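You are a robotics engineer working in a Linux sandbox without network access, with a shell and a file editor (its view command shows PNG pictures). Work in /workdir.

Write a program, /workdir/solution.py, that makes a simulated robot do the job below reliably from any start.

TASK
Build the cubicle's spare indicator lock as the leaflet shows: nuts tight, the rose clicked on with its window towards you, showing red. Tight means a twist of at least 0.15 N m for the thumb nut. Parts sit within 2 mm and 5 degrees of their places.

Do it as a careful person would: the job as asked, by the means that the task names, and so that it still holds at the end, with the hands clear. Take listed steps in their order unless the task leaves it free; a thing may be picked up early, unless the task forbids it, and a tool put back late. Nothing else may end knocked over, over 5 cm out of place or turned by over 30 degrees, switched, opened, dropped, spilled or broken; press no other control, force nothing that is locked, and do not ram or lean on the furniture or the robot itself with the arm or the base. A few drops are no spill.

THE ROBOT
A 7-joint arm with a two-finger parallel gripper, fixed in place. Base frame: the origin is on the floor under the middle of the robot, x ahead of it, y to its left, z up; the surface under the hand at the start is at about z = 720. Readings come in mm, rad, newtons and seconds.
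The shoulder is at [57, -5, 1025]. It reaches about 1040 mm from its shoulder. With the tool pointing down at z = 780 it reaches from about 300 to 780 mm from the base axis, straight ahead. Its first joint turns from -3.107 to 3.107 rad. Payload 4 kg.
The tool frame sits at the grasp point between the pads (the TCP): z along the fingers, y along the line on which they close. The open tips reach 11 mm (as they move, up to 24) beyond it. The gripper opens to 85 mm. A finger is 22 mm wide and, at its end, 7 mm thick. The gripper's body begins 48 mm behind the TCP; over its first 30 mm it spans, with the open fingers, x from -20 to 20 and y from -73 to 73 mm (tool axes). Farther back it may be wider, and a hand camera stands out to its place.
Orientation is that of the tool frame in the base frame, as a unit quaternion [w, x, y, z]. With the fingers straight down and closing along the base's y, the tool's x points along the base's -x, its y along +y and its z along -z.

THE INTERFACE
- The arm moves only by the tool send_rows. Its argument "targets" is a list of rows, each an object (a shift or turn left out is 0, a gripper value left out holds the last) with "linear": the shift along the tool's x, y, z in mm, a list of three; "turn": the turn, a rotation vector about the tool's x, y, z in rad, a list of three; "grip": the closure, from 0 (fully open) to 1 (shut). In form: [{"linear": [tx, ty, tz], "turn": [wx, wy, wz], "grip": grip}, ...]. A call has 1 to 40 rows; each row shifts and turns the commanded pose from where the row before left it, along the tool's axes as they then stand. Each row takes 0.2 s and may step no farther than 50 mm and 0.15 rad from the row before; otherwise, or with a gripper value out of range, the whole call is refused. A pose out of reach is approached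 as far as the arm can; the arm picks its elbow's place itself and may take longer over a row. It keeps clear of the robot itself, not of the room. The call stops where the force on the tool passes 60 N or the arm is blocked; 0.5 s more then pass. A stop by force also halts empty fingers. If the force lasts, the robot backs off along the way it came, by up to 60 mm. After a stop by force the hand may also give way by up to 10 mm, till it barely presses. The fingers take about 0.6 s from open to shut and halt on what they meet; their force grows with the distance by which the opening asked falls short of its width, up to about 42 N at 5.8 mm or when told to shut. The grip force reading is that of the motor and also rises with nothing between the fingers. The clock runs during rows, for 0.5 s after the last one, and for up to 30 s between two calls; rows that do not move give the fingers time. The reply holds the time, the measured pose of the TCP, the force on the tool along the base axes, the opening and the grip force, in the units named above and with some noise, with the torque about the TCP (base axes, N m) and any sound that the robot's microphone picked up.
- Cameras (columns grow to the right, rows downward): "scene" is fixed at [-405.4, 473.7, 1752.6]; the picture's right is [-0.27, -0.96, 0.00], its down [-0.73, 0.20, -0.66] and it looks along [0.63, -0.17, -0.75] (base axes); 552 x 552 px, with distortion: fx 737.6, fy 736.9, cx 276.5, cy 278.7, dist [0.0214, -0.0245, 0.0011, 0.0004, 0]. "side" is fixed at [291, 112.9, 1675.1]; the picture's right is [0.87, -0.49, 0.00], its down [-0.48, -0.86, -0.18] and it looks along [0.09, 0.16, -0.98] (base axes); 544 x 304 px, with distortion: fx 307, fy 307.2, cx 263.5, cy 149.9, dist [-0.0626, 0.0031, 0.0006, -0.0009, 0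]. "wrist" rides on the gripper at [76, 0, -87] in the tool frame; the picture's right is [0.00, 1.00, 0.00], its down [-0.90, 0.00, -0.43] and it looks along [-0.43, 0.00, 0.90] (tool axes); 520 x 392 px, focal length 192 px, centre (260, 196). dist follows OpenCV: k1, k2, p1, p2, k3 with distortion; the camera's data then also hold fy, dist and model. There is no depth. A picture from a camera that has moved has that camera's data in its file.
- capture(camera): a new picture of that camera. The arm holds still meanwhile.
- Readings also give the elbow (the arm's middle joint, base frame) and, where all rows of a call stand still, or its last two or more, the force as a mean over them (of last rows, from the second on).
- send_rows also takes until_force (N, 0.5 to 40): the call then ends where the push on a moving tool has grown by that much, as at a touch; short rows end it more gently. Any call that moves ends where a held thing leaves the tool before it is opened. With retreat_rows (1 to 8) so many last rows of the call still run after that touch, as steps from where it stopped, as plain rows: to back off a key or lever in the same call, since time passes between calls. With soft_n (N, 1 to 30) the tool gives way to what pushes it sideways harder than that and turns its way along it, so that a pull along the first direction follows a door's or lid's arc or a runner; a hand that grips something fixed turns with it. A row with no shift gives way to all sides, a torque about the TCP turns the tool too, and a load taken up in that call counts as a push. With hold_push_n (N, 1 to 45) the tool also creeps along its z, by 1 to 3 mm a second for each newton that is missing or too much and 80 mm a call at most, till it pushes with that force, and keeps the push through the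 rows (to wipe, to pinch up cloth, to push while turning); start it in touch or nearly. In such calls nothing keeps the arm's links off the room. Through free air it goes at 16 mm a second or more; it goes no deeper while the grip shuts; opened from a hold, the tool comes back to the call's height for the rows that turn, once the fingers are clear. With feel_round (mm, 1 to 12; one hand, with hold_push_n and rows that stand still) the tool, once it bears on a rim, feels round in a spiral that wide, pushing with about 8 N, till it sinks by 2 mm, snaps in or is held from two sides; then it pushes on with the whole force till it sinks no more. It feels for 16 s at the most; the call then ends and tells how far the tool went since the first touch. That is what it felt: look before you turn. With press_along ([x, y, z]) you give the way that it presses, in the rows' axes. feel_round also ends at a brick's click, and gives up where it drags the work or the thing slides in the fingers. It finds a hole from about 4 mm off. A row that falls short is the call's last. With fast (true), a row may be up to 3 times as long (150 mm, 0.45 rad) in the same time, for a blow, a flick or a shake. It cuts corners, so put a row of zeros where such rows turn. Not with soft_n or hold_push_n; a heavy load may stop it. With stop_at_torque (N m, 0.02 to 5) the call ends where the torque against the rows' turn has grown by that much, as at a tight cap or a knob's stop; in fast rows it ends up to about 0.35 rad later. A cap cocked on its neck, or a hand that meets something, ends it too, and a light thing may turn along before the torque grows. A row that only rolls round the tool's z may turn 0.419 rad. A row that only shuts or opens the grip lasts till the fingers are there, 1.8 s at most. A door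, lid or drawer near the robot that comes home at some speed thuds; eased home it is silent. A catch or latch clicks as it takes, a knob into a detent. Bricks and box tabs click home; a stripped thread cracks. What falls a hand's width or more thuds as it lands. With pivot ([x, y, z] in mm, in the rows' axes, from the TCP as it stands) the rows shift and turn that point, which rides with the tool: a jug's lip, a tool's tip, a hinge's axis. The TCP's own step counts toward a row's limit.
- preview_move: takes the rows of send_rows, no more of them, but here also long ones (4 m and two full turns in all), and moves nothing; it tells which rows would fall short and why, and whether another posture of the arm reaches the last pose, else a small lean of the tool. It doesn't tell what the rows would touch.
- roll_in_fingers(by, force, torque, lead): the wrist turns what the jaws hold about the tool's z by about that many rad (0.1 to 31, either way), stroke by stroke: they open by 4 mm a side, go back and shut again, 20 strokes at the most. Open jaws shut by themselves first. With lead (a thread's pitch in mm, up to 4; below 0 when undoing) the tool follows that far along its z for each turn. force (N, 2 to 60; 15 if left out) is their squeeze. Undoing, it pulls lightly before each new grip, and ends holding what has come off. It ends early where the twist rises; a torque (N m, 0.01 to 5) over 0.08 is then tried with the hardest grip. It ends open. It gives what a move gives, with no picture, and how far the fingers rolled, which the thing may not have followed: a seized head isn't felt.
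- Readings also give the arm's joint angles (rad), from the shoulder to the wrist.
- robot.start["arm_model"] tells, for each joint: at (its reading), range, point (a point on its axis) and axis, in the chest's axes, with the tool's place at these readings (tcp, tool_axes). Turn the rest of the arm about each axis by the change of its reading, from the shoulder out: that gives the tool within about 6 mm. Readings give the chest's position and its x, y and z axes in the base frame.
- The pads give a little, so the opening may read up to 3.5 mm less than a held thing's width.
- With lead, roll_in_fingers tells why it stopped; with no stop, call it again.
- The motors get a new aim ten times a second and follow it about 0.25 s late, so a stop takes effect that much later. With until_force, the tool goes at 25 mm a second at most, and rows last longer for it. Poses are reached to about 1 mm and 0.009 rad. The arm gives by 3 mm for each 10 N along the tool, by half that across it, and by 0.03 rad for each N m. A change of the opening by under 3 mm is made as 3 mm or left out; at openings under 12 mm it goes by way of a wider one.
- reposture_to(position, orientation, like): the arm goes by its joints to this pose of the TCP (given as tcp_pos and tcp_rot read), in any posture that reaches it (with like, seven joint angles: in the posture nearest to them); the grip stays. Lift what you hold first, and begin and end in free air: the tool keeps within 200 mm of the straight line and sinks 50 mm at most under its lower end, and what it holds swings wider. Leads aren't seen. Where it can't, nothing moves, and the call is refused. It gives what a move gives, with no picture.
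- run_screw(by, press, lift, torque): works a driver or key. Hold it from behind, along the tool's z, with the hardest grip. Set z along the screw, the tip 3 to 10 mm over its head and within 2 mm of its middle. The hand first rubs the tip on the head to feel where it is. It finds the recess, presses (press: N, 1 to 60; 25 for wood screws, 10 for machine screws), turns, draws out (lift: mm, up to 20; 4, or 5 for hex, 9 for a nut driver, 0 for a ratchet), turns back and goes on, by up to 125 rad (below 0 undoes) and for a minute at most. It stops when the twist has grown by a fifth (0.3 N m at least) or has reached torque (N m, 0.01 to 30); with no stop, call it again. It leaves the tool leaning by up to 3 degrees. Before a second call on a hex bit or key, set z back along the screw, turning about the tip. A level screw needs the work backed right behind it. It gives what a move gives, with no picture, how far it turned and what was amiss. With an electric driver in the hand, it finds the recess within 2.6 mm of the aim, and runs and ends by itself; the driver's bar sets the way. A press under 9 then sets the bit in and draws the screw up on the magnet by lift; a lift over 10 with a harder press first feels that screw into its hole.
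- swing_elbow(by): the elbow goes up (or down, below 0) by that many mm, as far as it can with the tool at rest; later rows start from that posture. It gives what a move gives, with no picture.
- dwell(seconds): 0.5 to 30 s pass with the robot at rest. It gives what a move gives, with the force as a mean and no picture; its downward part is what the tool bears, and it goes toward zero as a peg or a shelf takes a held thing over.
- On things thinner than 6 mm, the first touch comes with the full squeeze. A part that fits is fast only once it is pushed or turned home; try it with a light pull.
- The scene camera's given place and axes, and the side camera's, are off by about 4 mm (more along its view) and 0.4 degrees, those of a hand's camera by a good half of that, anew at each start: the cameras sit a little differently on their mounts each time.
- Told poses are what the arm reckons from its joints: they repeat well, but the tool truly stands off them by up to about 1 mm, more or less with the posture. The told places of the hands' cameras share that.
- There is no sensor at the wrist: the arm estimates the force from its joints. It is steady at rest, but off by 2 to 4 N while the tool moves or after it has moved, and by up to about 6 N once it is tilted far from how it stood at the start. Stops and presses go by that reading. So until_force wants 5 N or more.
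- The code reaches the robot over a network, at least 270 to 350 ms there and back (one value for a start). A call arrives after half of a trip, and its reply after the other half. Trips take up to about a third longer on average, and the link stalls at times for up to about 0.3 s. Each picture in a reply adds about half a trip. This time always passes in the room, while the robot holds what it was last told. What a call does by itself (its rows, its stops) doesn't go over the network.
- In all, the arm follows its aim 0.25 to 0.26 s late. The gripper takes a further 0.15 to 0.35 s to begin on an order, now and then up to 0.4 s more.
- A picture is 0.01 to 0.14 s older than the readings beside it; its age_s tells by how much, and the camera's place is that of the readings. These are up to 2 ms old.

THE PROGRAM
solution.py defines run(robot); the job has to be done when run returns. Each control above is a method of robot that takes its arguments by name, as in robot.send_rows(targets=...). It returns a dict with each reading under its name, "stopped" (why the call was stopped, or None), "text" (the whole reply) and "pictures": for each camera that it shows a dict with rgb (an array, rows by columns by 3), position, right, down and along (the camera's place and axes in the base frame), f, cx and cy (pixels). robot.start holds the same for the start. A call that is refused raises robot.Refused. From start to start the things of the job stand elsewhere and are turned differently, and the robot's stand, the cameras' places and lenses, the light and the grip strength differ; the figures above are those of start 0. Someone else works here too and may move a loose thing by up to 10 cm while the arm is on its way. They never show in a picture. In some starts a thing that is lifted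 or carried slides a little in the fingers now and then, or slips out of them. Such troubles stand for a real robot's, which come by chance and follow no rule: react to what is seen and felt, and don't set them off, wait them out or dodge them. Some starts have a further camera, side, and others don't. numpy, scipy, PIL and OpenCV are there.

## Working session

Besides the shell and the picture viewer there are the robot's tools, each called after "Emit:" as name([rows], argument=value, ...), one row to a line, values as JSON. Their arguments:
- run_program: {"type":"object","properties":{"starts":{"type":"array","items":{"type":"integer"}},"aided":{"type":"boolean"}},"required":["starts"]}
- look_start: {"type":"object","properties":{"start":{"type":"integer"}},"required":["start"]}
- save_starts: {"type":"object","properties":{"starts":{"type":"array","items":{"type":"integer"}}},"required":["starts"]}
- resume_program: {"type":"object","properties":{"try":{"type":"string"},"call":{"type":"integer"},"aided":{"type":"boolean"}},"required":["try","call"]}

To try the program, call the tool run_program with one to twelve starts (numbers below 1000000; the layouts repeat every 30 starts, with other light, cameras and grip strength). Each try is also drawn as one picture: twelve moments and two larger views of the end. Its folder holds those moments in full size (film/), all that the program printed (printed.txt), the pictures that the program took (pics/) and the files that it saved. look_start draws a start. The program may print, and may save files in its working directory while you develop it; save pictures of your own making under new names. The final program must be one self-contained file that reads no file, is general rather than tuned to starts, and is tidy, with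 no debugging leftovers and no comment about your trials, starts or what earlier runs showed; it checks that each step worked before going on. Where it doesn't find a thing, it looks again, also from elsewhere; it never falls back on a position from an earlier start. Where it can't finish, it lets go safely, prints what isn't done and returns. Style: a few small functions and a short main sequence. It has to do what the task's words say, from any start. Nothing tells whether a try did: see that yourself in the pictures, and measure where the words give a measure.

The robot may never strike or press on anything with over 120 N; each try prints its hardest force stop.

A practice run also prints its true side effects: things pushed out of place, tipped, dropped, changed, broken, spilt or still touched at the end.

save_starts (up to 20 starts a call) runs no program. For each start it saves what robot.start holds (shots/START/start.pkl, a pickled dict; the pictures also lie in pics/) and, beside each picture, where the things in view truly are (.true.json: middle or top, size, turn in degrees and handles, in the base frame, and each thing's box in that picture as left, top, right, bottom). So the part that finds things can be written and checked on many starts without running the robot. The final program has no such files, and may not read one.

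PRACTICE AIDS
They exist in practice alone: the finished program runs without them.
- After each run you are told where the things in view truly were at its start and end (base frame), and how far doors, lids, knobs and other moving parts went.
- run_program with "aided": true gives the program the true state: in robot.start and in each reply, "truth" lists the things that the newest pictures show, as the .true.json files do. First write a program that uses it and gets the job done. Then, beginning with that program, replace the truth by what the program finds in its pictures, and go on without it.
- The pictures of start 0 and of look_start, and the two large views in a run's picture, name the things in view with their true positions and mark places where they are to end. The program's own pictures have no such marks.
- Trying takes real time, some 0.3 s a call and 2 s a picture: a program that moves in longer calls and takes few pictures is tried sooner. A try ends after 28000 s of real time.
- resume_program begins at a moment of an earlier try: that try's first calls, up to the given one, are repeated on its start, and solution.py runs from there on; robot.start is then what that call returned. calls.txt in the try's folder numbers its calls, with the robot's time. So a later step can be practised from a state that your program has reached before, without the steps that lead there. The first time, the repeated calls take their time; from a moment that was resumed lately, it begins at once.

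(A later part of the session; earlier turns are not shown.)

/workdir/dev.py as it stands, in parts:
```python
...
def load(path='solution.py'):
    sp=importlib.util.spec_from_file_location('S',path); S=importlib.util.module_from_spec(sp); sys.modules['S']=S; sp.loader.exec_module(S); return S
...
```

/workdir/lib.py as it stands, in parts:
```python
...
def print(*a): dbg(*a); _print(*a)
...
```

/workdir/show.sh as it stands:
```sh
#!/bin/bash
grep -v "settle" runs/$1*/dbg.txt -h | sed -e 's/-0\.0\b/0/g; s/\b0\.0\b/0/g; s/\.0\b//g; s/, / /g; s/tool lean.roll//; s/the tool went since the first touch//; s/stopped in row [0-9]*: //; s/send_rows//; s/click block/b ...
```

Emit:
run_program(starts=[32,50,82,63,38,41,49,54,56,60], aided=true)

```text
start 32: the program ran to its end; ended at 1097 s after 343 calls; force stops 0; side effects: none; picture: runs/017_start32/film.png
truly, at the start (base frame, mm): click block middle [314.0, 416.0, 735.0], turned 49.0 degrees; crank hub middle [372.0, 330.0, 738.0], turned 157.0 degrees; sliding latch bar middle [387.0, 405.0, 736.0], turned 132.0 degrees; cover plate middle [474.0, 283.0, 739.0], turned -45.0 degrees; red and blue indicator disc middle [434.0, 232.0, 729.0], turned 54.0 degrees; thumb nut middle [561.0, 275.0, 735.0], turned 125.0 degrees; thumb nut middle [677.0, 175.0, 735.0], turned -130.0 degrees; window rose middle [630.0, 51.0, 734.0], turned -13.0 degrees
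truly, at the end (base frame, mm): click block middle [539.0, 395.0, 749.0], turned -45.0 degrees; crank hub middle [557.0, 378.0, 752.0], turned -45.0 degrees; sliding latch bar middle [589.0, 345.0, 750.0], turned -45.0 degrees; cover plate middle [563.0, 372.0, 759.0], turned -45.0 degrees; red and blue indicator disc middle [552.0, 382.0, 761.0], turned -45.0 degrees; thumb nut middle [611.0, 346.0, 765.0], turned -61.0 degrees; thumb nut middle [513.0, 398.0, 765.0], turned 136.0 degrees; window rose middle [553.0, 382.0, 766.0], turned -45.0 degrees; lock case middle [562.0, 372.0, 750.0], turned -45.0 degrees; green work board middle [527.0, 336.0, 730.0], turned -45.0 degrees; lock leaflet middle [693.0, 502.0, 853.0], turned -45.0 degrees
The lock is assembled.
real 1410 cpu 135 pics 90

start 50: the program ran to its end; ended at 1158 s after 368 calls; force stops 0; side effects: none; picture: runs/017_start50/film.png
truly, at the start (base frame, mm): click block middle [155.0, 531.0, 726.0], turned 133.0 degrees; crank hub middle [109.0, 401.0, 729.0], turned -9.0 degrees; sliding latch bar middle [295.0, 431.0, 736.0], turned 20.0 degrees; cover plate middle [332.0, 283.0, 739.0], turned -45.0 degrees; red and blue indicator disc middle [489.0, 43.0, 738.0], turned 79.0 degrees; thumb nut middle [347.0, 173.0, 731.0], turned 115.0 degrees; thumb nut middle [450.0, 166.0, 735.0], turned 89.0 degrees; window rose middle [492.0, 233.0, 736.0], turned 78.0 degrees; green work board middle [385.0, 336.0, 730.0], turned -45.0 degrees; lock case middle [421.0, 371.0, 750.0], turned -45.0 degrees
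truly, at the end (base frame, mm): click block middle [397.0, 394.0, 749.0], turned -45.0 degrees; crank hub middle [415.0, 376.0, 752.0], turned -45.0 degrees; sliding latch bar middle [447.0, 344.0, 750.0], turned -45.0 degrees; cover plate middle [420.0, 371.0, 759.0], turned -45.0 degrees; red and blue indicator disc middle [411.0, 380.0, 761.0], turned -45.0 degrees; thumb nut middle [470.0, 344.0, 765.0], turned 50.0 degrees; thumb nut middle [372.0, 396.0, 765.0], turned -27.0 degrees; window rose middle [411.0, 380.0, 766.0], turned -45.0 degrees; lock case middle [421.0, 370.0, 750.0], turned -45.0 degrees; green work board middle [385.0, 336.0, 730.0], turned -45.0 degrees; lock leaflet middle [551.0, 502.0, 853.0], turned -45.0 degrees
The lock is assembled.
real 1477 cpu 181 pics 94

start 82: the program ran to its end; ended at 1147 s after 367 calls; force stops 0; side effects: none; picture: runs/017_start82/film.png
truly, at the start (base frame, mm): click block middle [366.0, 546.0, 735.0], turned -36.0 degrees; crank hub middle [360.0, 476.0, 738.0], turned -106.0 degrees; sliding latch bar middle [456.0, 511.0, 736.0], turned -34.0 degrees; cover plate middle [544.0, 354.0, 739.0], turned -45.0 degrees; red and blue indicator disc middle [697.0, 172.0, 738.0], turned 180.0 degrees; thumb nut middle [677.0, 283.0, 735.0], turned -66.0 degrees; thumb nut middle [631.0, 301.0, 735.0], turned 82.0 degrees; window rose middle [753.0, 364.0, 736.0], turned 167.0 degrees; green work board middle [598.0, 407.0, 730.0], turned -45.0 degrees; lock case middle [633.0, 442.0, 750.0], turned -45.0 degrees
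truly, at the end (base frame, mm): click block middle [610.0, 466.0, 749.0], turned -46.0 degrees; crank hub middle [627.0, 448.0, 752.0], turned -46.0 degrees; sliding latch bar middle [660.0, 415.0, 750.0], turned -45.0 degrees; cover plate middle [633.0, 442.0, 759.0], turned -45.0 degrees; red and blue indicator disc middle [623.0, 452.0, 761.0], turned -47.0 degrees; thumb nut middle [682.0, 416.0, 765.0], turned -101.0 degrees; thumb nut middle [584.0, 468.0, 765.0], turned 49.0 degrees; window rose middle [623.0, 452.0, 766.0], turned -45.0 degrees; lock case middle [633.0, 442.0, 750.0], turned -45.0 degrees; green work board middle [598.0, 407.0, 730.0], turned -45.0 degrees; lock leaflet middle [756.0, 587.0, 853.0], turned -45.0 degrees
Trouble: the right nut is not where it was.
The lock is assembled.
real 1369 cpu 116 pics 100

start 63: the program ran to its end; ended at 1298 s after 401 calls; force stops 0; side effects: none; picture: runs/017_start63/film.png
truly, at the start (base frame, mm): click block middle [278.0, 378.0, 732.0], turned -68.0 degrees; crank hub middle [230.0, 416.0, 727.0], turned 102.0 degrees; sliding latch bar middle [447.0, 468.0, 736.0], turned 118.0 degrees; cover plate middle [474.0, 283.0, 739.0], turned -45.0 degrees; red and blue indicator disc middle [684.0, 161.0, 738.0], turned -55.0 degrees; thumb nut middle [325.0, 326.0, 730.0], turned 131.0 degrees; thumb nut middle [488.0, 187.0, 735.0], turned -13.0 degrees; window rose middle [683.0, 313.0, 736.0], turned -134.0 degrees
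truly, at the end (base frame, mm): click block middle [539.0, 395.0, 749.0], turned -45.0 degrees; crank hub middle [557.0, 378.0, 752.0], turned -44.0 degrees; sliding latch bar middle [589.0, 346.0, 750.0], turned -45.0 degrees; cover plate middle [563.0, 373.0, 759.0], turned -45.0 degrees; red and blue indicator disc middle [552.0, 382.0, 761.0], turned -44.0 degrees; thumb nut middle [611.0, 346.0, 765.0], turned 25.0 degrees; thumb nut middle [513.0, 398.0, 765.0], turned -127.0 degrees; window rose middle [553.0, 382.0, 766.0], turned -46.0 degrees; lock case middle [562.0, 372.0, 750.0], turned -45.0 degrees; green work board middle [527.0, 336.0, 730.0], turned -45.0 degrees; lock leaflet middle [688.0, 512.0, 853.0], turned -46.0 degrees
The lock is assembled.
real 1632 cpu 254 pics 98

start 38: the program ran to its end; ended at 1121 s after 372 calls; force stops 0; side effects: none; picture: runs/017_start38/film.png
truly, at the start (base frame, mm): click block middle [483.0, 123.0, 735.0], turned 131.0 degrees; crank hub middle [374.0, -114.0, 738.0], turned 116.0 degrees; sliding latch bar middle [558.0, 69.0, 736.0], turned 38.0 degrees; cover plate middle [435.0, -85.0, 739.0], turned -90.0 degrees; red and blue indicator disc middle [419.0, 51.0, 738.0], turned 148.0 degrees; thumb nut middle [362.0, -248.0, 730.0], turned 65.0 degrees; thumb nut middle [581.0, -265.0, 735.0], turned 31.0 degrees; window rose middle [498.0, -320.0, 736.0], turned -152.0 degrees; lock case middle [560.0, -85.0, 750.0], turned -90.0 degrees; green work board middle [510.0, -85.0, 730.0], turned -90.0 degrees; lock leaflet middle [745.0, -85.0, 853.0], turned -90.0 degrees
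truly, at the end (base frame, mm): click block middle [560.0, -53.0, 749.0], turned -90.0 degrees; crank hub middle [560.0, -77.0, 752.0], turned -91.0 degrees; sliding latch bar middle [560.0, -123.0, 750.0], turned -91.0 degrees; cover plate middle [560.0, -86.0, 759.0], turned -90.0 degrees; red and blue indicator disc middle [561.0, -71.0, 761.0], turned -91.0 degrees; thumb nut middle [576.0, -138.0, 765.0], turned -173.0 degrees; thumb nut middle [544.0, -33.0, 765.0], turned -147.0 degrees; window rose middle [560.0, -72.0, 766.0], turned -89.0 degrees; lock case middle [560.0, -86.0, 750.0], turned -90.0 degrees; green work board middle [510.0, -85.0, 730.0], turned -90.0 degrees; lock leaflet middle [745.0, -85.0, 853.0], turned -90.0 degrees
Trouble: the latch bar has slid in the fingers.
The lock is assembled.
real 1460 cpu 135 pics 95

start 41: the program ran to its end; ended at 1523 s after 505 calls; force stops 0; side effects: none; picture: runs/017_start41/film.png
truly, at the start (base frame, mm): click block middle [285.0, 375.0, 732.0], turned 82.0 degrees; crank hub middle [143.0, 502.0, 734.0], turned -74.0 degrees; sliding latch bar middle [381.0, 537.0, 736.0], turned -14.0 degrees; cover plate middle [403.0, 354.0, 739.0], turned -45.0 degrees; red and blue indicator disc middle [547.0, 281.0, 738.0], turned 51.0 degrees; thumb nut middle [605.0, 386.0, 735.0], turned -6.0 degrees; thumb nut middle [547.0, 160.0, 735.0], turned 87.0 degrees; window rose middle [655.0, 339.0, 736.0], turned -72.0 degrees; green work board middle [456.0, 407.0, 730.0], turned -45.0 degrees; lock case middle [491.0, 442.0, 750.0], turned -45.0 degrees
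truly, at the end (base frame, mm): click block middle [468.0, 466.0, 749.0], turned -45.0 degrees; crank hub middle [486.0, 448.0, 752.0], turned -45.0 degrees; sliding latch bar middle [519.0, 415.0, 750.0], turned -45.0 degrees; cover plate middle [493.0, 442.0, 759.0], turned -45.0 degrees; red and blue indicator disc middle [482.0, 452.0, 761.0], turned -45.0 degrees; thumb nut middle [443.0, 468.0, 765.0], turned -66.0 degrees; thumb nut middle [540.0, 416.0, 765.0], turned 18.0 degrees; window rose middle [483.0, 452.0, 766.0], turned -45.0 degrees; lock case middle [492.0, 442.0, 750.0], turned -45.0 degrees; green work board middle [456.0, 407.0, 730.0], turned -45.0 degrees; lock leaflet middle [620.0, 582.0, 853.0], turned -45.0 degrees
Trouble: the move ended early: stopped in row 11: the held thing left the tool; the commanded pose is now the measured one.
Trouble: the move ended early: stopped in row 3: the held thing left the tool; the commanded pose is now the measured one.
The lock is assembled.
real 2047 cpu 571 pics 135

start 49: the program ran to its end; ended at 1287 s after 409 calls; force stops 0; side effects: none; picture: runs/017_start49/film.png
truly, at the start (base frame, mm): click block middle [597.0, 164.0, 735.0], turned 39.0 degrees; crank hub middle [351.0, 465.0, 738.0], turned 119.0 degrees; sliding latch bar middle [454.0, 404.0, 736.0], turned -21.0 degrees; cover plate middle [474.0, 212.0, 739.0], turned -45.0 degrees; red and blue indicator disc middle [527.0, 86.0, 738.0], turned -158.0 degrees; thumb nut middle [480.0, 112.0, 731.0], turned -171.0 degrees; thumb nut middle [613.0, -21.0, 731.0], turned 165.0 degrees; window rose middle [610.0, 60.0, 736.0], turned -26.0 degrees
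truly, at the end (base frame, mm): click block middle [538.0, 324.0, 749.0], turned -44.0 degrees; crank hub middle [557.0, 306.0, 752.0], turned -45.0 degrees; sliding latch bar middle [590.0, 274.0, 750.0], turned -45.0 degrees; cover plate middle [562.0, 301.0, 759.0], turned -44.0 degrees; red and blue indicator disc middle [552.0, 311.0, 761.0], turned -44.0 degrees; thumb nut middle [611.0, 275.0, 765.0], turned -73.0 degrees; thumb nut middle [513.0, 326.0, 765.0], turned 111.0 degrees; window rose middle [552.0, 311.0, 766.0], turned -44.0 degrees; lock case middle [562.0, 301.0, 750.0], turned -44.0 degrees; green work board middle [527.0, 265.0, 730.0], turned -45.0 degrees; lock leaflet middle [693.0, 431.0, 853.0], turned -45.0 degrees
Trouble: the click block is not where it was.
The lock is assembled.
real 1653 cpu 216 pics 108

start 54: the program ran to its end; ended at 1190 s after 376 calls; force stops 0; side effects: none; picture: runs/017_start54/film.png
truly, at the start (base frame, mm): click block middle [190.0, 513.0, 735.0], turned 133.0 degrees; crank hub middle [168.0, 409.0, 729.0], turned -51.0 degrees; sliding latch bar middle [338.0, 502.0, 736.0], turned -125.0 degrees; cover plate middle [368.0, 318.0, 739.0], turned -45.0 degrees; red and blue indicator disc middle [573.0, 336.0, 738.0], turned 161.0 degrees; thumb nut middle [542.0, 148.0, 735.0], turned -71.0 degrees; thumb nut middle [494.0, 267.0, 735.0], turned 75.0 degrees; window rose middle [483.0, 186.0, 736.0], turned -29.0 degrees; lock case middle [456.0, 407.0, 750.0], turned -45.0 degrees; green work board middle [421.0, 371.0, 730.0], turned -45.0 degrees; lock leaflet middle [587.0, 537.0, 853.0], turned -45.0 degrees
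truly, at the end (base frame, mm): click block middle [431.0, 431.0, 749.0], turned -44.0 degrees; crank hub middle [450.0, 413.0, 752.0], turned -44.0 degrees; sliding latch bar middle [482.0, 381.0, 750.0], turned -44.0 degrees; cover plate middle [456.0, 407.0, 759.0], turned -45.0 degrees; red and blue indicator disc middle [446.0, 417.0, 761.0], turned -44.0 degrees; thumb nut middle [406.0, 433.0, 765.0], turned -96.0 degrees; thumb nut middle [504.0, 381.0, 765.0], turned 114.0 degrees; window rose middle [446.0, 417.0, 766.0], turned -44.0 degrees; lock case middle [455.0, 407.0, 750.0], turned -45.0 degrees; green work board middle [421.0, 372.0, 730.0], turned -45.0 degrees; lock leaflet middle [587.0, 537.0, 853.0], turned -45.0 degrees
The lock is assembled.
real 1613 cpu 194 pics 95

start 56: the program ran to its end; ended at 1719 s after 551 calls; force stops 0; side effects: none; picture: runs/017_start56/film.png
truly, at the start (base frame, mm): click block middle [421.0, 306.0, 735.0], turned -2.0 degrees; crank hub middle [351.0, 291.0, 727.0], turned -25.0 degrees; sliding latch bar middle [460.0, 460.0, 736.0], turned -35.0 degrees; cover plate middle [509.0, 248.0, 739.0], turned -45.0 degrees; red and blue indicator disc middle [646.0, 210.0, 738.0], turned -126.0 degrees; thumb nut middle [578.0, 182.0, 735.0], turned -21.0 degrees; thumb nut middle [594.0, 245.0, 735.0], turned -36.0 degrees; window rose middle [730.0, 144.0, 736.0], turned -98.0 degrees; green work board middle [562.0, 301.0, 730.0], turned -45.0 degrees; lock case middle [597.0, 336.0, 750.0], turned -45.0 degrees; lock leaflet middle [728.0, 467.0, 853.0], turned -45.0 degrees
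truly, at the end (base frame, mm): click block middle [575.0, 359.0, 749.0], turned -45.0 degrees; crank hub middle [592.0, 342.0, 752.0], turned -45.0 degrees; sliding latch bar middle [625.0, 309.0, 750.0], turned -45.0 degrees; cover plate middle [598.0, 336.0, 759.0], turned -45.0 degrees; red and blue indicator disc middle [588.0, 346.0, 761.0], turned -44.0 degrees; thumb nut middle [549.0, 362.0, 765.0], turned -165.0 degrees; thumb nut middle [647.0, 310.0, 765.0], turned -99.0 degrees; window rose middle [588.0, 346.0, 766.0], turned -45.0 degrees; lock case middle [598.0, 336.0, 750.0], turned -45.0 degrees; green work board middle [562.0, 301.0, 730.0], turned -45.0 degrees; lock leaflet middle [728.0, 467.0, 853.0], turned -45.0 degrees
Trouble: the fingers did not close on the crank hub as planned.
Trouble: the fingers did not close on the crank hub as planned.
Trouble: the fingers did not close on the crank hub as planned.
Trouble: the crank hub is not where it was.
Trouble: the crank hub is not to be seen.
Trouble: the fingers did not close on the crank hub as planned.
Trouble: the move ended early: stopped in row 9: the held thing left the tool; the commanded pose is now the measured one.
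The lock is assembled.
real 2226 cpu 668 pics 154

start 60: the program ran to its end; ended at 1631 s after 489 calls; force stops 0; side effects: none; picture: runs/017_start60/film.png
truly, at the start (base frame, mm): click block middle [564.0, 341.0, 735.0], turned -56.0 degrees; crank hub middle [176.0, 469.0, 738.0], turned 157.0 degrees; sliding latch bar middle [344.0, 476.0, 736.0], turned -116.0 degrees; cover plate middle [368.0, 318.0, 739.0], turned -45.0 degrees; red and blue indicator disc middle [448.0, 144.0, 729.0], turned 164.0 degrees; thumb nut middle [486.0, 249.0, 735.0], turned -132.0 degrees; thumb nut middle [530.0, 133.0, 735.0], turned -64.0 degrees; window rose middle [550.0, 226.0, 736.0], turned 126.0 degrees
truly, at the end (base frame, mm): click block middle [446.0, 444.0, 749.0], turned -55.0 degrees; crank hub middle [460.0, 424.0, 752.0], turned -59.0 degrees; sliding latch bar middle [487.0, 386.0, 750.0], turned -55.0 degrees; cover plate middle [465.0, 417.0, 759.0], turned -55.0 degrees; red and blue indicator disc middle [457.0, 429.0, 761.0], turned -56.0 degrees; thumb nut middle [508.0, 383.0, 765.0], turned 108.0 degrees; thumb nut middle [422.0, 452.0, 765.0], turned -69.0 degrees; window rose middle [457.0, 429.0, 766.0], turned -55.0 degrees; green work board middle [421.0, 372.0, 730.0], turned -45.0 degrees; lock case middle [465.0, 417.0, 750.0], turned -55.0 degrees; lock leaflet middle [587.0, 537.0, 853.0], turned -45.0 degrees
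Trouble: the crank hub is no longer where it was.
Trouble: the crank hub is not where it was.
Trouble: the fingers did not close on the crank hub as planned.
Trouble: the case is not where it was.
The lock is assembled.
real 1927 cpu 278 pics 133
```

```bash
cd /workdir; ./show.sh 017_start60 | cut -c1-220
```

```text
== [] t 0 call 0
rough case [1.2 49.7 -0.6 -0.6 0.9 1] 0.3
mount [1.4 -1.8 -1.6 -0.1 0 0] cover [367.9 317.1 736.6 0 0 -44.8] 0.41 [0.68 0.66 0.75 0.74 0.62]
rough case [-0.4 49.2 -0.6 0.1 0.1 0.3] 0.59
  case 2 [0.3 0.2 0.1 0 0 -0.1] 0.56 0.5
board [419.9 370.6 728.5 0 0 -45] [-1.2 -1 0 0 0 0] 0.47 case [1.1 50.4 0 0 0 0.1]
bias [-0.3  1.5  0.5]
  find disc 1 0.6 [181.3 -142.5 -9.9 0.1 -0.5 -151.3]
  find left nut 1 0.66 [247.2 -90.7 -0.7 0.2 0.1 -75]
  find right nut 1 0.7 [133.8 -39.8 -0.2 -0.1 0 97]
  find hub 1 0.52 [-235.8 -102.8 -2.2 -0.3 0.2 -158.8]
  find rose 1 0.58 [194.9 -10.9 -0.1 0.1 0 171.4]
  find bar 1 0.44 [-128.1 20.1 0.5 0.7 -0.3 -70.6]
  find block 1 0.61 [120.7 81.2 -0.1 0 -0.7 -11.3]
== ['block'] t 82.6 call 32
  examine block 0.68 [121.2 81 0 0 -0.4 -10.8]
  plan block cost 0.46 seats True room 1.5 w 30 grasp [ 0.   0.  31.9] lean 0  [[0 -90] [0 -94]]
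  pregrasp [0 -0.1 0 0 0 0.3] 0.41
  gripped 30 27 [0 -0.6 -0.6 0.1 -0.2 0.2]
  held 30 [-0.5 0.1 0 0 0 -0.1] 0.43 [-1 0 1.2 0.1 -1.1 0.1] 0.47 true [-0.4 0.2 -0.5] T0
  case 1 [-0.4 -0.3 0 0 0 0] 0.56 0.37
  lowered [-0.1 0.4 -0.4 0 0.2 0.1] [0.5 -1.2 4.7] False
    at [-0.1 0.4 -0.4 0 0.2 0.1]
    at [-0.1 0.4 -0.4 0 0.2 0.1]
== ['block'] t 149.4 call 56
  case 3 [0.3 0.3 0.1 0 -0.1 0] 0.54 0.46
  sits block [-0.3 0.3 0 -0.2 -0.3 0] 0.6 0.6
  case 3 [0 0 0 0 -0.1 0] 0.54 0.54
== ['hub'] t 160.2 call 63
  examine hub 0.53 [-235.9 -101.2 -0.1 0.1 0.2 -158.3]
  plan hub cost 0.00 seats True room 5 w 15.6 grasp [ 0.   0.  34.1] lean 0  [[0 81] [0 -92]]
  pregrasp [0.7 0.8 0 0 0 0.2] 0
Trouble: the hub is no longer where it was.
== ['hub'] t 206.1 call 75
  examine hub 0 [-230.1 -95.3 -6.2 47.6 -14 -25]
Trouble: the hub is not where it was.
== ['hub'] t 232.2 call 84
    resync [1.5 2.4 -0.9 -0.1 0.1 -0.2]
    resync [-1.6 -0.3 2.3 0 -0.3 0.1]
  case 8 [-0.4 -0.1 0 0 0 0] 0.5 0.44
    resync [-0.2 -2.5 -0.3 -0.1 0 -0.1]
  case 3 [0.4 0 -0.1 0.1 0 0] 0.58 0.48
  find hub 1 0.28 [-251.5 -16.4 -5 0 0.1 -146.5]
  find hub 2 0.43 [-246.6 -23 8.9 46.4 -106.1 -110.6]
    resync [1.8 -0.1 -1.7 0 0 0.1]
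  examine hub 0.4 [-246.2 -22.8 11.5 54.8 -116.1 -103.3]
  plan hub cost 8.60 seats False room 4.2 w 15.6 grasp [-5.9 22.1 17. ] lean 95  [[6 10] [6 105]]
  pregrasp [0.7 0 0 0 0 -0.5] 0.32
  gripped 0 16.2 [1.1 0.9 -8.8 0.1 0.5 -0.1]
Trouble: the fingers did not close on the hub as planned.
== ['hub'] t 345.6 call 123
  examine hub 0.42 [-246.9 -24.8 9.8 48.1 -110 -108.6]
  plan hub cost 8.58 seats False room 5.5 w 15.6 grasp [-5.9 22.1 17. ] lean 95  [[5 9] [5 105]]
  pregrasp [0 0.2 0 0 0 -0.2] 0.32
  gripped 15.6 27 [0.2 -1.3 -1.5 0.2 0 -0.1]
  lowered [-1.8 5.1 -0.2 -0.2 0.4 -0.2] [-0.4 -0.1 1.7] True
== ['hub'] t 407.7 call 148
  examine hub 0.42 [-176.1 -4.4 9.2 93 -33 -49.4]
  plan hub cost 4.82 seats False room 2.3 w 15.6 grasp [-5.  18.7 28.1] lean 41  [[53 -74] [41 -69]]
  pregrasp [0.5 -0.1 0 0 0 0.5] 0.4
  gripped 15.6 27.1 [-0.1 -0.2 -0.6 -0.4 -0.2 0]
  lowered [0.2 -0.3 4.9 -0.4 -0.1 -0.1] [-0.5 0.2 0.6] True
== ['hub'] t 462.9 call 171
  examine hub 0.53 [-181.2 -9 0.4 0 0.1 -62.5]
  plan hub cost 0.00 seats True room 5 w 15.6 grasp [ 0.   0.  34.1] lean 0  [[0 7] [0 88]]
  pregrasp [0.1 -0.1 0 0 0 2] 0.45
  gripped 16 27.4 [-0.1 0.7 0.1 -0.1 0.2 -0.1]
  held 16 [-0.1 0 0 0 0 0.5] 0.31 [-0.5 0.1 -0.1 0.1 1.3 -8.1] 0.28 true [-0.3 -0.2 0.1] T2
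  case 1 [-0.2 0.2 0 0 0 0] 0.52 0.49
  lowered [0 0.6 0.4 0.1 -0.4 -0.1] [-1.7 -1.3 7.1] False
    at [0 0.6 0.4 0.1 -0.4 -0.1]
    at [0 0.6 0.4 0.1 -0.4 -0.1]
== ['hub'] t 506.7 call 195
  case 3 [0 0 -0.2 0 0 0] 0.54 0.54
  sits hub [0 0.3 0.3 0.5 0.5 -1.5] 0.41 0.46
  case 3 [0 0 -0.2 0 0 0] 0.54 0.54
== ['bar'] t 517.5 call 202
  examine bar 0.51 [-127.8 20.4 0 0.6 0 -70.3]
  plan bar cost 0.15 seats True room 2.8 w 15.8 grasp [-3.   0.  32.1] lean 0  [[0 6] [0 93]]
  pregrasp [-0.2 0.3 0 0 0 0] 0.58
  gripped 16 27.1 [-0.1 0.2 -0.2 -0.5 0.1 -0.1]
  held 16 [0.2 -0.2 0 0 0 0.4] 0.41 [-0.3 -0.2 -1.6 0.1 -2.5 0.7] 0.34 true [-0.3 -0.5 0.1] T1
  case 1 [0.2 0.1 0 0 0 0.1] 0.61 0.57
  lowered [0.7 0.3 0.3 0 -0.2 -0.1] [0.4 -0.7 4.2] False
    at [0.7 0.3 0.3 0 -0.2 -0.1]
    at [0.7 0.3 0.3 0 -0.2 -0.1]
== ['bar'] t 577.6 call 227
  case 3 [0.1 0 -0.2 0 -0.1 0] 0.57 0.54
  sits bar [0.7 0.1 -0.1 0.9 -0.6 0.2] 0.55 0.55
  case 3 [0 0 -0.2 0 -0.1 0] 0.57 0.56
== ['cover'] t 588.2 call 234
  examine cover 0.59 [1 -74.6 7.8 -0.5 -0.1 0.1]
  plan cover cost 0.04 seats True room 3.5 w 56 grasp [ 0.   0.  16.1] lean 0  [[0 -91] [0 -91]]
  pregrasp [-0.1 0.1 0 0 0 -0.1] 0.67
  gripped 56 26.8 [-0.1 0.2 0.3 0.1 0.3 0.2]
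  held 56 [0.2 0.1 0 0 -0.1 -0.3] 0.58 [-0.3 0 1.7 0 1.9 -0.2] 0.52 true [0.3 0.7 0] T0
  case 1 [-0.1 -0.1 0 0 0 0.1] 0.36 0.34
  lowered [0.3 0.1 3.3 0.1 -0.6 0] [1.1 -1.5 0.5] True
    at [0.3 0.1 3.3 0.1 -0.6 0]
    at [0.3 0.1 3.3 0.1 -0.6 0]
== ['cover'] t 648.9 call 264
  case 3 [0 -0.3 -0.3 0 0 0.1] 0.45 0.42
  sits cover [0.1 0.3 0 0 -0.5 -0.2] 0.58 0.58
  case 3 [0.1 0.4 0 0 0 -0.3] 0.57 0.51
== ['left nut'] t 659.4 call 271
  examine left nut 0.65 [247 -91 -0.1 0 -0.3 25]
  plan left nut cost 0.04 seats True room 3.5 w 20 grasp [ 0.   0.  27.5] lean 0  [[0 -111] [0 -111]]
  pregrasp [0.3 0.1 0 0 0 0] 0.53
  gripped 20.8 27.3 [0.4 0.7 0.1 -0.1 -0.2 0.1]
  held 20.8 [0.2 0 0 0 0 0] 0.37 [-0.9 -0.2 -0.3 -0.3 3.4 8.6] 0.42 true [0.8 0.4 -0.6] T0
  case 1 [-0.2 0 0 0 0 0.1] 0.56 0.53
  lowered [-0.5 0.2 -1.5 0.1 0.3 -0.3] [-1.1 -0.9 2.1] False
    at [-0.5 0.2 -1.5 0.1 0.3 -0.3]
    at [-0.5 0.2 -1.5 0.1 0.3 -0.3]
== ['left nut'] t 707.7 call 295
  case 3 [0.1 -0.2 -0.3 0 0 0.1] 0.54 0.53
  sits left nut [-0.3 -0.5 -1.9 -1 2.3 0] 0.51 0.62
  rolled [-0.7 0.2 0.9 0.3 -0.6 0] 14.992 None 787.6
  rolled [0.9 0.6 1.6 0.3 -0.6 0] 14.661 None 852.4
  rolled [-0.5 0.1 0.5 0.1 -0.7 0] 10.402 None 927
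  rolled [2 0.2 -0.4 0.6 -0.1 0] 5.236 None 994.9
   !call 318 roll_in_fingers 1012.6 [404.1 431.4 787.7] 0 the grip shut on nothing []
  rolled [-3.8 0.3 0 -0.1 0 0] 0 the grip shut on nothing 1012.6
== ['left nut'] t 1014.2 call 319
  case 3 [0 3.5 0.3 0 0 0.5] 0.1 0.08
Trouble: the case is not where it was.
== ['left nut'] t 1029.3 call 328
  case 8 [-0.2 3.1 0.1 0 0 0.4] 0.1 0.07
rough case [-1.1 65.3 0.5 -1.6 -1 169.5] 0.18
  case 3 [1.7 -0.7 -0.2 0 0 0.3] 0.54 0.24
  find left nut 1 0.01 [-70.1 -140.3 -8.5 0 0 -3]
  find left nut 2 0.02 [-86.6 -139 -3.1 53 15.7 -37.8]
  on case 0.61 [-51.3 -16.2 27.5 3 -6.8 -50.3]
  case 3 [-0.3 0 -0.4 0 0 0] 0.6 0.47
  sits left nut [-0.4 -0.3 -6.4 -3.2 1.5 0] 0.56 0.66
  rolled [-0.5 0.3 1.3 0.2 -0.3 0] 9.25 None 1188.7
  rolled [-1.3 -0.2 0.1 0.5 0 0] 2.007 TWIST 1227.4
== ['left nut'] t 1229 call 367
  case 3 [-0.1 -0.1 -0.5 0 0 -0.1] 0.59 0.51
  sits left nut [-0.4 -0.1 -6.8 0.9 2.5 0] 0.55 0.65
  case 3 [0 0 -0.5 0 0 0] 0.59 0.53
== ['right nut'] t 1240.3 call 374
  examine right nut 0.65 [134.1 -39.4 -0.4 0.3 -0.6 145]
  plan right nut cost 0.04 seats True room 3.1 w 20 grasp [ 0.   0.  27.5] lean 0  [[0 -5] [0 -111]]
  pregrasp [-0.1 0.1 0 0 0 0] 0.54
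  gripped 20.4 26.9 [0.5 -0.2 0.1 0 -0.1 0]
  held 20.4 [-0.2 -0.1 0 0 0 0.1] 0.36 [-0.8 -0.1 -0.6 0 3 0.4] 0.40 true [0.1 -0.2 -0.9] T0
  case 1 [0.4 -0.6 0 0 0 0.2] 0.75 0.43
  lowered [0.1 0.4 -2.4 -0.1 -0.2 0.3] [1.4 -0.4 2.2] False
    at [0.1 0.4 -2.4 -0.1 -0.2 0.3]
    at [0.1 0.4 -2.4 -0.1 -0.2 0.3]
== ['right nut'] t 1287.4 call 399
  case 3 [-0.4 0.1 -0.6 0 0 -0.3] 0.6 0.49
  sits right nut [-0.2 0.4 -1.9 -0.1 -0.1 0] 0.59 0.59
  rolled [-0.1 -0.5 1.3 0.2 -0.1 0] 14.992 None 1367.3
  rolled [-0.3 0.2 1.6 0.3 0.7 0] 14.661 None 1429.2
  rolled [-0.2 -0.2 1.1 0.3 -0.2 0] 8.657 TWIST 1482.4
== ['right nut'] t 1484 call 415
  case 3 [0.1 0.3 -0.4 0 0 0.1] 0.67 0.52
  sits right nut [-0.1 0.3 -6.3 0 0.4 0] 0.52 0.55
  case 3 [0 0 -0.4 0 0 0] 0.67 0.63
== ['disc'] t 1495 call 422
  examine disc 0.62 [180.7 -141.9 -9 0 -0.4 -151.1]
  plan disc cost 0.04 seats True room 3 w 34 grasp [ 0.  0. 35.] lean 0  [[0 -126] [0 -12]]
  pregrasp [-0.2 0.1 0 0 0 0.2] 0.61
  gripped 34 26.7 [-0.5 -0.4 0 0.1 0.1 0]
  held 34 [-0.3 0 0 0 0 -0.2] 0.43 [-0.4 0 0.2 0 0.1 0.1] 0.44 true [0 1.1 -0.1] T1
  case 1 [-0.1 0.2 0 0 0 0] 0.61 0.57
  lowered [-0.1 -0.1 -0.7 0 0.1 0.3] [0.9 0.4 3.9] False
    at [-0.1 -0.1 -0.7 0 0.1 0.3]
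    at [-0.1 -0.1 -0.7 0 0.1 0.3]
== ['disc'] t 1544.6 call 447
  case 3 [0 0 -0.4 0 0 0.1] 0.65 0.61
  sits disc [0 0.2 -0.3 0.2 -0.3 -0.2] 0.61 0.61
  case 3 [0 0 -0.4 0 0 0] 0.65 0.62
== ['rose'] t 1556 call 454
  examine rose 0.59 [195.2 -10.5 0.2 0 -0.1 170.7]
  plan rose cost 0.04 seats True room 4.4 w 48 grasp [ 0.   0.  25.1] lean 0  [[0 101] [0 -102]]
  pregrasp [0 0.2 0 0 0 -0.6] 0.63
  gripped 47.6 27 [0.1 -0.2 -0.7 0.2 0 -0.1]
  held 47.6 [0.2 0 0 -0.1 0.1 -0.6] 0.58 [0 0 0.4 -0.1 0 -0.6] 0.59 true [0.7 0.3 -0.1] T0
  case 1 [0.1 -0.2 0 0 0 0] 0.6 0.55
  lowered [0.1 0.3 1.3 0 0 0.1] [-1.9 -2.7 5.8] False
    at [0.1 0.3 1.3 0 0 0.1]
    at [0.1 0.3 1.3 0 0 0.1]
   !call 476  1606.1 [457.1 428.7 780.3] 47.6  ['heard: snap']
    pressed 30 {} [-7.4 -9.2 30] None []
    eased [-0.1 -1.7 2.8] [-0.1 0.1 -0.1 0 0 0]
== ['rose'] t 1613.2 call 481
  case 3 [-0.1 0 -0.3 0 0 -0.1] 0.68 0.64
  sits rose [0.1 -0.1 -0.3 -0.3 -0.4 -0.1] 0.69 0.69
  case 3 [0 0 -0.3 0 0 0] 0.7 0.66
The lock is assembled.
```

```bash
cd /workdir && ./show.sh 017_start56 | cut -c1-220 | sed -n '1,125p'
```

```text
== [] t 0 call 0
rough case [-2.6 48.7 -3.6 -0.9 -0.6 -0.1] 0.32
mount [-1.1 -0.1 6 -0.2 0.1 -0.1] cover [509.7 248.8 736.6 -0.1 0 -44.8] 0.4 [0.44 0.66 0.75 0.71 0.46]
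rough case [-1 45.9 0.2 -0.1 0.2 0.3] 0.47
  case 2 [-0.2 0.3 -0.7 0 0 -0.1] 0.57 0.43
board [562 302.3 728.4 0 0 -45] [-1.9 -4 0 0 0 0] 0.44 case [0.7 50.2 0 0 0 0.2]
bias [-1.  -1.2  0.6]
  find disc 1 0.27 [119.6 -4.7 -2.4 0.1 0 -75.6]
  find left nut 1 0.61 [96 -72.5 0.3 -0.5 -0.4 165]
  find right nut 1 0.62 [63.1 -16.8 0.3 0.2 -0.4 121]
  find hub 1 0.35 [-148 -154.4 -9.3 0 -0.1 21]
  find rose 1 0.49 [229.9 8.3 0.8 0.1 -0.2 -51.5]
  find bar 1 0.47 [-184.3 40.2 0.5 0.9 -0.2 9.9]
  find block 1 0.39 [-104.5 -97.5 1.2 0.1 0.2 42.7]
  find disc 2 0.47 [128.8 -3.4 1.8 27.8 -23.5 -78.4]
  find hub 2 0.45 [-149.7 -147.6 0.1 85.3 24.8 3.9]
== ['block'] t 87.1 call 32
  examine block 0.64 [-105.2 -97.9 0.4 0.2 0 42.9]
  plan block cost 0.46 seats True room 1.5 w 30 grasp [ 0.   0.  31.9] lean 0  [[0 -43] [0 -80]]
  pregrasp [0.1 -0.1 0 0 0 0.3] 0.44
  gripped 30 41.7 [0.1 0 0.7 -0.2 -0.2 -0.1]
  held 30 [0.2 0.1 0 0 0 0.2] 0.40 [0 0.1 0.6 -0.1 -1 -0.3] 0.41 true [0.5 -0.7 -0.5] T0
  case 1 [-0.2 0 0 0 0 -0.1] 0.51 0.46
  lowered [0.2 0.4 0.9 0.1 -0.2 0] [-1.5 -1.2 5.1] False
    at [0.2 0.4 0.9 0.1 -0.2 0]
    at [0.2 0.4 0.9 0.1 -0.2 0]
== ['block'] t 165 call 55
  case 3 [-0.2 0 0.3 0.1 0 0] 0.47 0.45
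  sits block [0.7 0.1 0.4 -0.2 -1.2 -0.2] 0.64 0.64
  case 3 [0 0 0 0.1 0 0] 0.47 0.46
== ['hub'] t 176.8 call 62
  examine hub 0.41 [-149.9 -148.9 1.7 96.7 27.1 4.3]
  plan hub cost 8.59 seats False room 4.2 w 15.6 grasp [-5.9 22.1 17. ] lean 95  [[6 18] [6 16]]
  pregrasp [0.4 -0.2 0 0 0 0] 0.44
  gripped 0 31.7 [5.2 0.4 -9.6 -0.4 1.1 -0.3]
Trouble: the fingers did not close on the hub as planned.
== ['hub'] t 228.2 call 77
  examine hub 0.39 [-144.8 -145.8 0.4 90.6 24.2 10]
  plan hub cost 8.60 seats False room 5 w 15.6 grasp [-5.9 22.1 17. ] lean 95  [[7 21] [7 18]]
  pregrasp [-0.1 0.2 0 0 0 -0.3] 0.43
  gripped 0 31.9 [4.4 1.8 -10.2 -0.3 0.9 -0.1]
Trouble: the fingers did not close on the hub as planned.
== ['hub'] t 273.6 call 92
  examine hub 0.39 [-134.2 -144.3 1.1 91.9 25.4 8.2]
  plan hub cost 8.58 seats False room 5.3 w 15.6 grasp [-5.9 22.1 17. ] lean 95  [[5 22] [5 22]]
  pregrasp [0.2 0.2 0 0 0 -0.7] 0.45
  gripped 0 32 [4.3 1.1 -9.6 -0.5 0.9 -0.3]
Trouble: the fingers did not close on the hub as planned.
== ['hub'] t 320.4 call 108
  examine hub 0.26 [-120.5 -136.7 0.3 88.5 -66.7 73]
Trouble: the hub is not where it was.
== ['hub'] t 343.7 call 117
    resync [1.4 2.6 -0.1 0.1 0.2 -0.3]
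  case 8 [-0.2 -0.2 0.1 0 0 0] 0.44 0.41
  case 3 [0.4 0.2 0.1 0 0 0] 0.51 0.47
  find hub 1 0.16 [-105.3 -134.1 4 0.1 0 -164.7]
  find hub 2 0.2 [-115 -133.4 2.6 36.4 -15.9 48.1]
  on case 0.05 [46 -17.9 40.5 56.2 71.3 -81.4]
Trouble: the hub is not to be seen.
== ['hub'] t 423.4 call 142
    resync [-2.7 -0.4 0.6 -0.3 0 0]
  case 8 [-0.3 -0.1 0.1 0 0 0] 0.41 0.41
  case 3 [0.4 0.2 -0.2 0 0 -0.1] 0.52 0.44
  find hub 1 0.25 [-117.8 -147.4 -8.2 0 0.2 17.9]
  find hub 2 0.39 [-120.1 -136.9 0.2 93.4 14.2 12]
  examine hub 0.39 [-120.8 -137.1 0.5 90.9 20.9 6.7]
  plan hub cost 8.60 seats False room 5.1 w 15.6 grasp [-5.9 22.1 17. ] lean 95  [[7 20] [7 19]]
  pregrasp [0.1 -0.2 0 0 0 0.8] 0.41
  gripped 0 31.7 [3.1 1.1 -10.1 -0.5 0.6 0]
Trouble: the fingers did not close on the hub as planned.
== ['hub'] t 543 call 181
  examine hub 0.38 [-116.2 -140.4 0.8 91 19.3 6.3]
  plan hub cost 8.61 seats False room 4.9 w 15.6 grasp [-5.9 22.1 17. ] lean 95  [[7 19] [7 17]]
  pregrasp [0.1 0.1 0 0 0 -0.9] 0.45
  gripped 15.5 41.7 [-0.1 0 0 -0.2 -0.1 0.1]
  lowered [-1 4.4 0.3 0.1 -0.1 0.1] [0 -1.3 1.4] True
== ['hub'] t 602.6 call 204
  examine hub 0.38 [-128.4 -26.9 9.2 88.1 19.8 7.4]
  plan hub cost 5.03 seats False room 2.3 w 15.6 grasp [-5.  18.7 28.1] lean 41  [[50 23] [41 55]]
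  pregrasp [-0.5 0.2 0 0 0 1.2] 0.37
  gripped 15.9 41.6 [-0.7 -0.3 -0.1 0.2 -0.5 -0.2]
  lowered [0.3 0.1 4.7 -0.3 -0.3 0.3] [0.2 -0.4 2.1] True
== ['hub'] t 663.4 call 226
  examine hub 0.52 [-124.4 -38.3 0.5 0 -0.1 39.9]
  plan hub cost 0.00 seats True room 4.6 w 15.6 grasp [ 0.   0.  34.1] lean 0  [[0 -48] [0 -78]]
  pregrasp [-0.1 -0.1 0 0 0 0.8] 0.44
  gripped 15.9 41.6 [0.1 -0.2 -0.5 -0.1 -0.3 -0.2]
  held 15.9 [0.1 0 0 0 0 2.2] 0.28 [1.4 0 -4.2 0 -0.7 2] 0.24 true [0.4 -0.4 0.7] T1
  case 1 [-0.4 0 0 0 0 -0.1] 0.53 0.37
  lowered [-0.5 0.1 0.2 -0.2 0.2 0] [-0.5 -1.9 1] True
    at [-0.5 0.1 0.2 -0.2 0.2 0]
    at [-0.5 0.1 0.2 -0.2 0.2 0]
== ['hub'] t 718.2 call 251
  case 3 [0.1 -0.1 0 0 0 0] 0.54 0.53
  sits hub [-0.5 0.4 1 0.8 0.6 -2.3] 0.36 0.47
  case 3 [0 0 0 0 0 0] 0.54 0.54
== ['bar'] t 730 call 258
  examine bar 0.58 [-183.8 40.4 0.6 0.2 -0.2 10.4]
  plan bar cost 0.15 seats True room 2.8 w 15.8 grasp [-3.   0.  32.1] lean 0  [[0 96] [0 106]]
  pregrasp [0.3 -0.1 0 0 0 0.1] 0.55
  gripped 15.9 42.4 [0.2 -0.1 -0.1 -0.3 0 0.1]
  held 15.9 [0.6 0 0 0 0 -0.7] 0.37 [0 -0.4 2.1 0.1 -0.6 0.4] 0.36 true [-0.5 0.3 1.3] T0
  case 1 [0.1 0.2 0 0 -0.1 0.1] 0.55 0.53
  lowered [0 -0.1 0.3 0.3 0 0.4] [-2.3 -1.1 3.7] False
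    at [0 -0.1 0.3 0.3 0 0.4]
    at [0 -0.1 0.3 0.3 0 0.4]
== ['bar'] t 786.1 call 282
  case 3 [-0.2 0 -0.1 0 -0.1 0] 0.52 0.5
  sits bar [0.2 0 0.4 0.1 -0.5 0.1] 0.57 0.57
  case 3 [0 0 -0.1 0 -0.1 0] 0.52 0.51
== ['cover'] t 798.3 call 289
  examine cover 0.63 [0.8 -74.6 8.2 0 -0.1 0.1]
  plan cover cost 0.04 seats True room 3.5 w 56 grasp [ 0.   0.  16.1] lean 0  [[0 -74] [0 -77]]
  pregrasp [-0.1 0 0 0 0 0] 0.68
  gripped 55.9 41.9 [-0.2 0.1 -0.3 0 -0.1 -0.2]
  held 55.9 [0.1 0 0 0 0 0.3] 0.50 [-0.3 -0.1 1.5 0 1.7 0.3] 0.48 true [0.9 0 0.4] T0
  case 1 [-0.2 0.3 0 0 0 0.1] 0.31 0.31
  lowered [0.2 0.3 2.7 -0.3 -0.1 0.2] [-1.2 -1.8 5.8] False
    at [0.2 0.3 2.7 -0.3 -0.1 0.2]
    at [0.2 0.3 2.7 -0.3 -0.1 0.2]
== ['cover'] t 858.7 call 315
  case 3 [0.1 0 -0.5 0 0 0.1] 0.47 0.45
  sits cover [0 0.6 -0.2 -0.6 0 0.2] 0.61 0.61
  case 3 [0 0.6 -0.2 0 0 0.2] 0.61 0.42
== ['left nut'] t 869.9 call 322
```

```bash
cd /workdir && cat > calls.py <<'E'
import pickle,sys,glob,numpy as np
np.set_printoptions(precision=2,suppress=True,linewidth=220)
C=pickle.load(open(glob.glob(f'runs/{sys.argv[1]}*/calls.pkl')[0],'rb'))
a,b=map(int,sys.argv[2:4])
for n,k,kw,rows,r in C:
    if a<=n<=b: print(n,k,kw,rows,'t',r['time'],r['tcp_pos'],'F',r['force'],'gap',r['finger_gap'],'J',np.array(r['joint angles']),(r['stopped'] or '')[:150],r.get('fingers rolled',''))
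E
python3 calls.py 017_start56 68 78; echo; python3 calls.py 017_start60 302 319; echo;  python3 calls.py 017_start60 358 367
```

```text
68 send_rows {} 13 t 196.2 [352.0, 291.6, 779.9] F [-0.1, -1.3, 0.1] gap 85.1 J [ 1.02  0.66  0.34  1.98 -0.4   0.57 -1.18]  
70 send_rows {} 1 t 214.5 [351.9, 292.0, 780.1] F [-0.2, -1.2, 1.2] gap 24.4 J [ 1.02  0.66  0.34  1.98 -0.4   0.56 -1.18]  
71 send_rows {} 18 t 219.1 [337.9, 282.2, 779.8] F [-0.1, 0.4, 0.8] gap 24.4 J [ 0.7   0.6  -0.13  2.12  0.25  0.33  0.07]  
73 send_rows {} 1 t 220.8 [339.2, 282.8, 765.9] F [0.2, -0.9, 0.7] gap 24.4 J [ 0.71  0.64 -0.11  2.12  0.26  0.29  0.07]  
74 send_rows {'until_force': 8} 4 t 222.5 [340.5, 284.9, 752.9] F [-0.1, 0.2, 5.7] gap 24.4 J [ 0.73  0.67 -0.09  2.13  0.27  0.25  0.05]  
75 send_rows {} 1 t 224.0 [342.0, 287.4, 759.6] F [-1.8, -0.9, 19.8] gap 0.0 J [ 0.73  0.65 -0.09  2.13  0.27  0.25  0.05]  
76 send_rows {} 1 t 226.5 [342.2, 287.7, 760.3] F [-0.6, -0.1, 0.6] gap 5.9 J [ 0.73  0.65 -0.09  2.13  0.27  0.25  0.05]  
77 send_rows {} 4 t 228.2 [340.4, 284.0, 775.3] F [-0.1, -0.7, -0.5] gap 5.9 J [ 0.71  0.61 -0.12  2.11  0.26  0.32  0.07]  
78 send_rows {} 1 t 230.0 [340.3, 284.0, 774.9] F [0.0, -0.7, -0.5] gap 85.1 J [ 0.71  0.61 -0.12  2.11  0.26  0.32  0.07]  

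303 send_rows {} 1 t 722.4 [407.3, 432.0, 821.9] F [-0.9, 0.7, -0.1] gap 30.8 J [ 0.59  0.88 -0.57  1.4   0.51  1.01  0.82]  
304 send_rows {} 5 t 724.2 [406.8, 432.2, 805.9] F [0.3, 0.2, 0.6] gap 30.8 J [ 0.59  0.9  -0.56  1.41  0.52  0.98  0.81]  
305 send_rows {} 2 t 725.4 [407.1, 432.0, 787.9] F [0.8, 0.1, 0.3] gap 30.8 J [ 0.6   0.93 -0.54  1.42  0.54  0.94  0.8 ]  
306 send_rows {} 4 t 727.0 [407.7, 432.3, 788.4] F [-0.1, -0.7, -0.1] gap 30.8 J [ 0.6   0.93 -0.54  1.42  0.54  0.94  0.81]  
307 roll_in_fingers {'by': 15, 'force': 20, 'torque': 0.3, 'lead': 1} 0 t 787.6 [407.1, 432.3, 786.8] F [-0.3, 0.3, 0.3] gap 32.0 J [ 0.95  0.85  0.12  1.44 -0.14  0.86 -1.15]  14.992
308 send_rows {} 1 t 788.6 [408.1, 431.5, 788.0] F [-0.1, 0.1, -0.1] gap 32.0 J [ 0.96  0.85  0.13  1.44 -0.13  0.86 -1.15]  
309 send_rows {} 4 t 790.2 [407.8, 433.0, 787.3] F [0.0, -0.8, -0.7] gap 32.0 J [ 0.96  0.85  0.13  1.44 -0.13  0.86 -1.15]  
310 send_rows {} 4 t 791.8 [407.5, 432.5, 787.5] F [1.0, -0.3, -0.4] gap 32.0 J [ 0.96  0.85  0.13  1.44 -0.13  0.86 -1.15]  
311 roll_in_fingers {'by': 15, 'force': 20, 'torque': 0.3, 'lead': 1} 0 t 852.4 [406.7, 432.2, 786.1] F [1.0, -0.6, -0.2] gap 31.6 J [ 1.26  0.93  0.67  1.46 -0.64  0.97 -2.88]  14.661
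312 send_rows {} 1 t 853.4 [408.3, 432.3, 788.1] F [0.9, -0.8, -0.6] gap 31.6 J [ 1.25  0.93  0.67  1.44 -0.64  0.99 -2.88]  
313 roll_in_fingers {'by': 15, 'force': 20, 'torque': 0.3, 'lead': 1} 0 t 927.0 [407.3, 432.3, 787.2] F [0.8, -0.9, 0.0] gap 32.0 J [ 0.96  0.85  0.14  1.43 -0.15  0.87 -1.16]  10.402
314 send_rows {} 1 t 928.0 [408.4, 431.6, 787.1] F [0.4, -0.6, -0.3] gap 32.0 J [ 0.97  0.85  0.15  1.43 -0.15  0.87 -1.16]  
315 send_rows {} 4 t 929.6 [407.4, 432.6, 788.2] F [-0.4, -1.3, 0.1] gap 32.0 J [ 0.97  0.85  0.15  1.43 -0.15  0.87 -1.16]  
316 roll_in_fingers {'by': 15, 'force': 20, 'torque': 0.3, 'lead': 1} 0 t 994.9 [405.8, 432.2, 788.1] F [1.0, -0.7, 1.2] gap 31.6 J [ 1.52  1.5   1.75  1.46 -1.51  1.75 -3.06]  5.236
317 send_rows {} 1 t 995.9 [407.6, 432.1, 788.1] F [0.8, -0.7, 0.8] gap 31.6 J [ 1.51  1.5   1.74  1.46 -1.52  1.75 -3.05]  
318 roll_in_fingers {'by': 15, 'force': 20, 'torque': 0.3, 'lead': 1} 0 t 1012.6 [404.1, 431.4, 787.7] F [-0.6, -0.9, -0.2] gap 0.0 J [ 1.51  1.25  1.38  1.47 -1.23  1.42  0.04] the grip shut on nothing 0.0
319 send_rows {} 4 t 1014.2 [403.9, 431.3, 812.4] F [0.1, -0.7, 0.1] gap 0.0 J [ 1.51  1.21  1.39  1.46 -1.19  1.44  0.02]  

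359 send_rows {} 1 t 1120.7 [422.5, 451.1, 814.4] F [1.3, -0.3, 0.3] gap 30.8 J [ 1.32  0.99  0.87  1.33 -0.77  1.16  1.99]  
360 send_rows {} 5 t 1122.5 [421.7, 451.7, 806.0] F [0.7, 0.5, 0.8] gap 30.8 J [ 1.32  1.    0.86  1.34 -0.78  1.15  1.99]  
361 send_rows {} 2 t 1123.6 [422.1, 451.3, 787.0] F [0.5, 0.6, 1.0] gap 30.8 J [ 1.31  1.02  0.84  1.35 -0.79  1.11  2.  ]  
362 roll_in_fingers {'by': 15, 'force': 20, 'torque': 0.3, 'lead': 1} 0 t 1188.7 [421.5, 451.4, 786.8] F [0.2, 0.1, -0.2] gap 30.8 J [ 1.14  0.93  0.47  1.35 -0.46  0.97 -1.27]  9.25
363 send_rows {} 1 t 1189.8 [422.9, 450.6, 788.3] F [0.7, -1.3, 0.7] gap 30.8 J [ 1.14  0.93  0.47  1.34 -0.45  0.98 -1.28]  
364 send_rows {} 4 t 1191.4 [421.2, 451.8, 787.4] F [0.7, -0.2, -0.2] gap 30.8 J [ 1.14  0.93  0.47  1.34 -0.45  0.98 -1.28]  
365 send_rows {} 4 t 1193.0 [421.8, 451.2, 787.6] F [0.3, -0.4, -0.3] gap 30.8 J [ 1.14  0.93  0.47  1.34 -0.45  0.98 -1.28]  
366 roll_in_fingers {'by': 15, 'force': 20, 'torque': 0.3, 'lead': 1} 0 t 1227.4 [420.8, 451.1, 788.0] F [0.0, -0.9, 0.5] gap 31.6 J [ 0.97  0.89  0.14  1.34 -0.15  0.92 -0.5 ] the twist at the wrist rose to the torque asked for 2.007
367 send_rows {} 4 t 1229.0 [421.0, 451.1, 812.7] F [-0.2, -0.2, -0.3] gap 31.6 J [ 0.97  0.85  0.14  1.32 -0.14  0.97 -0.5 ]  
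```

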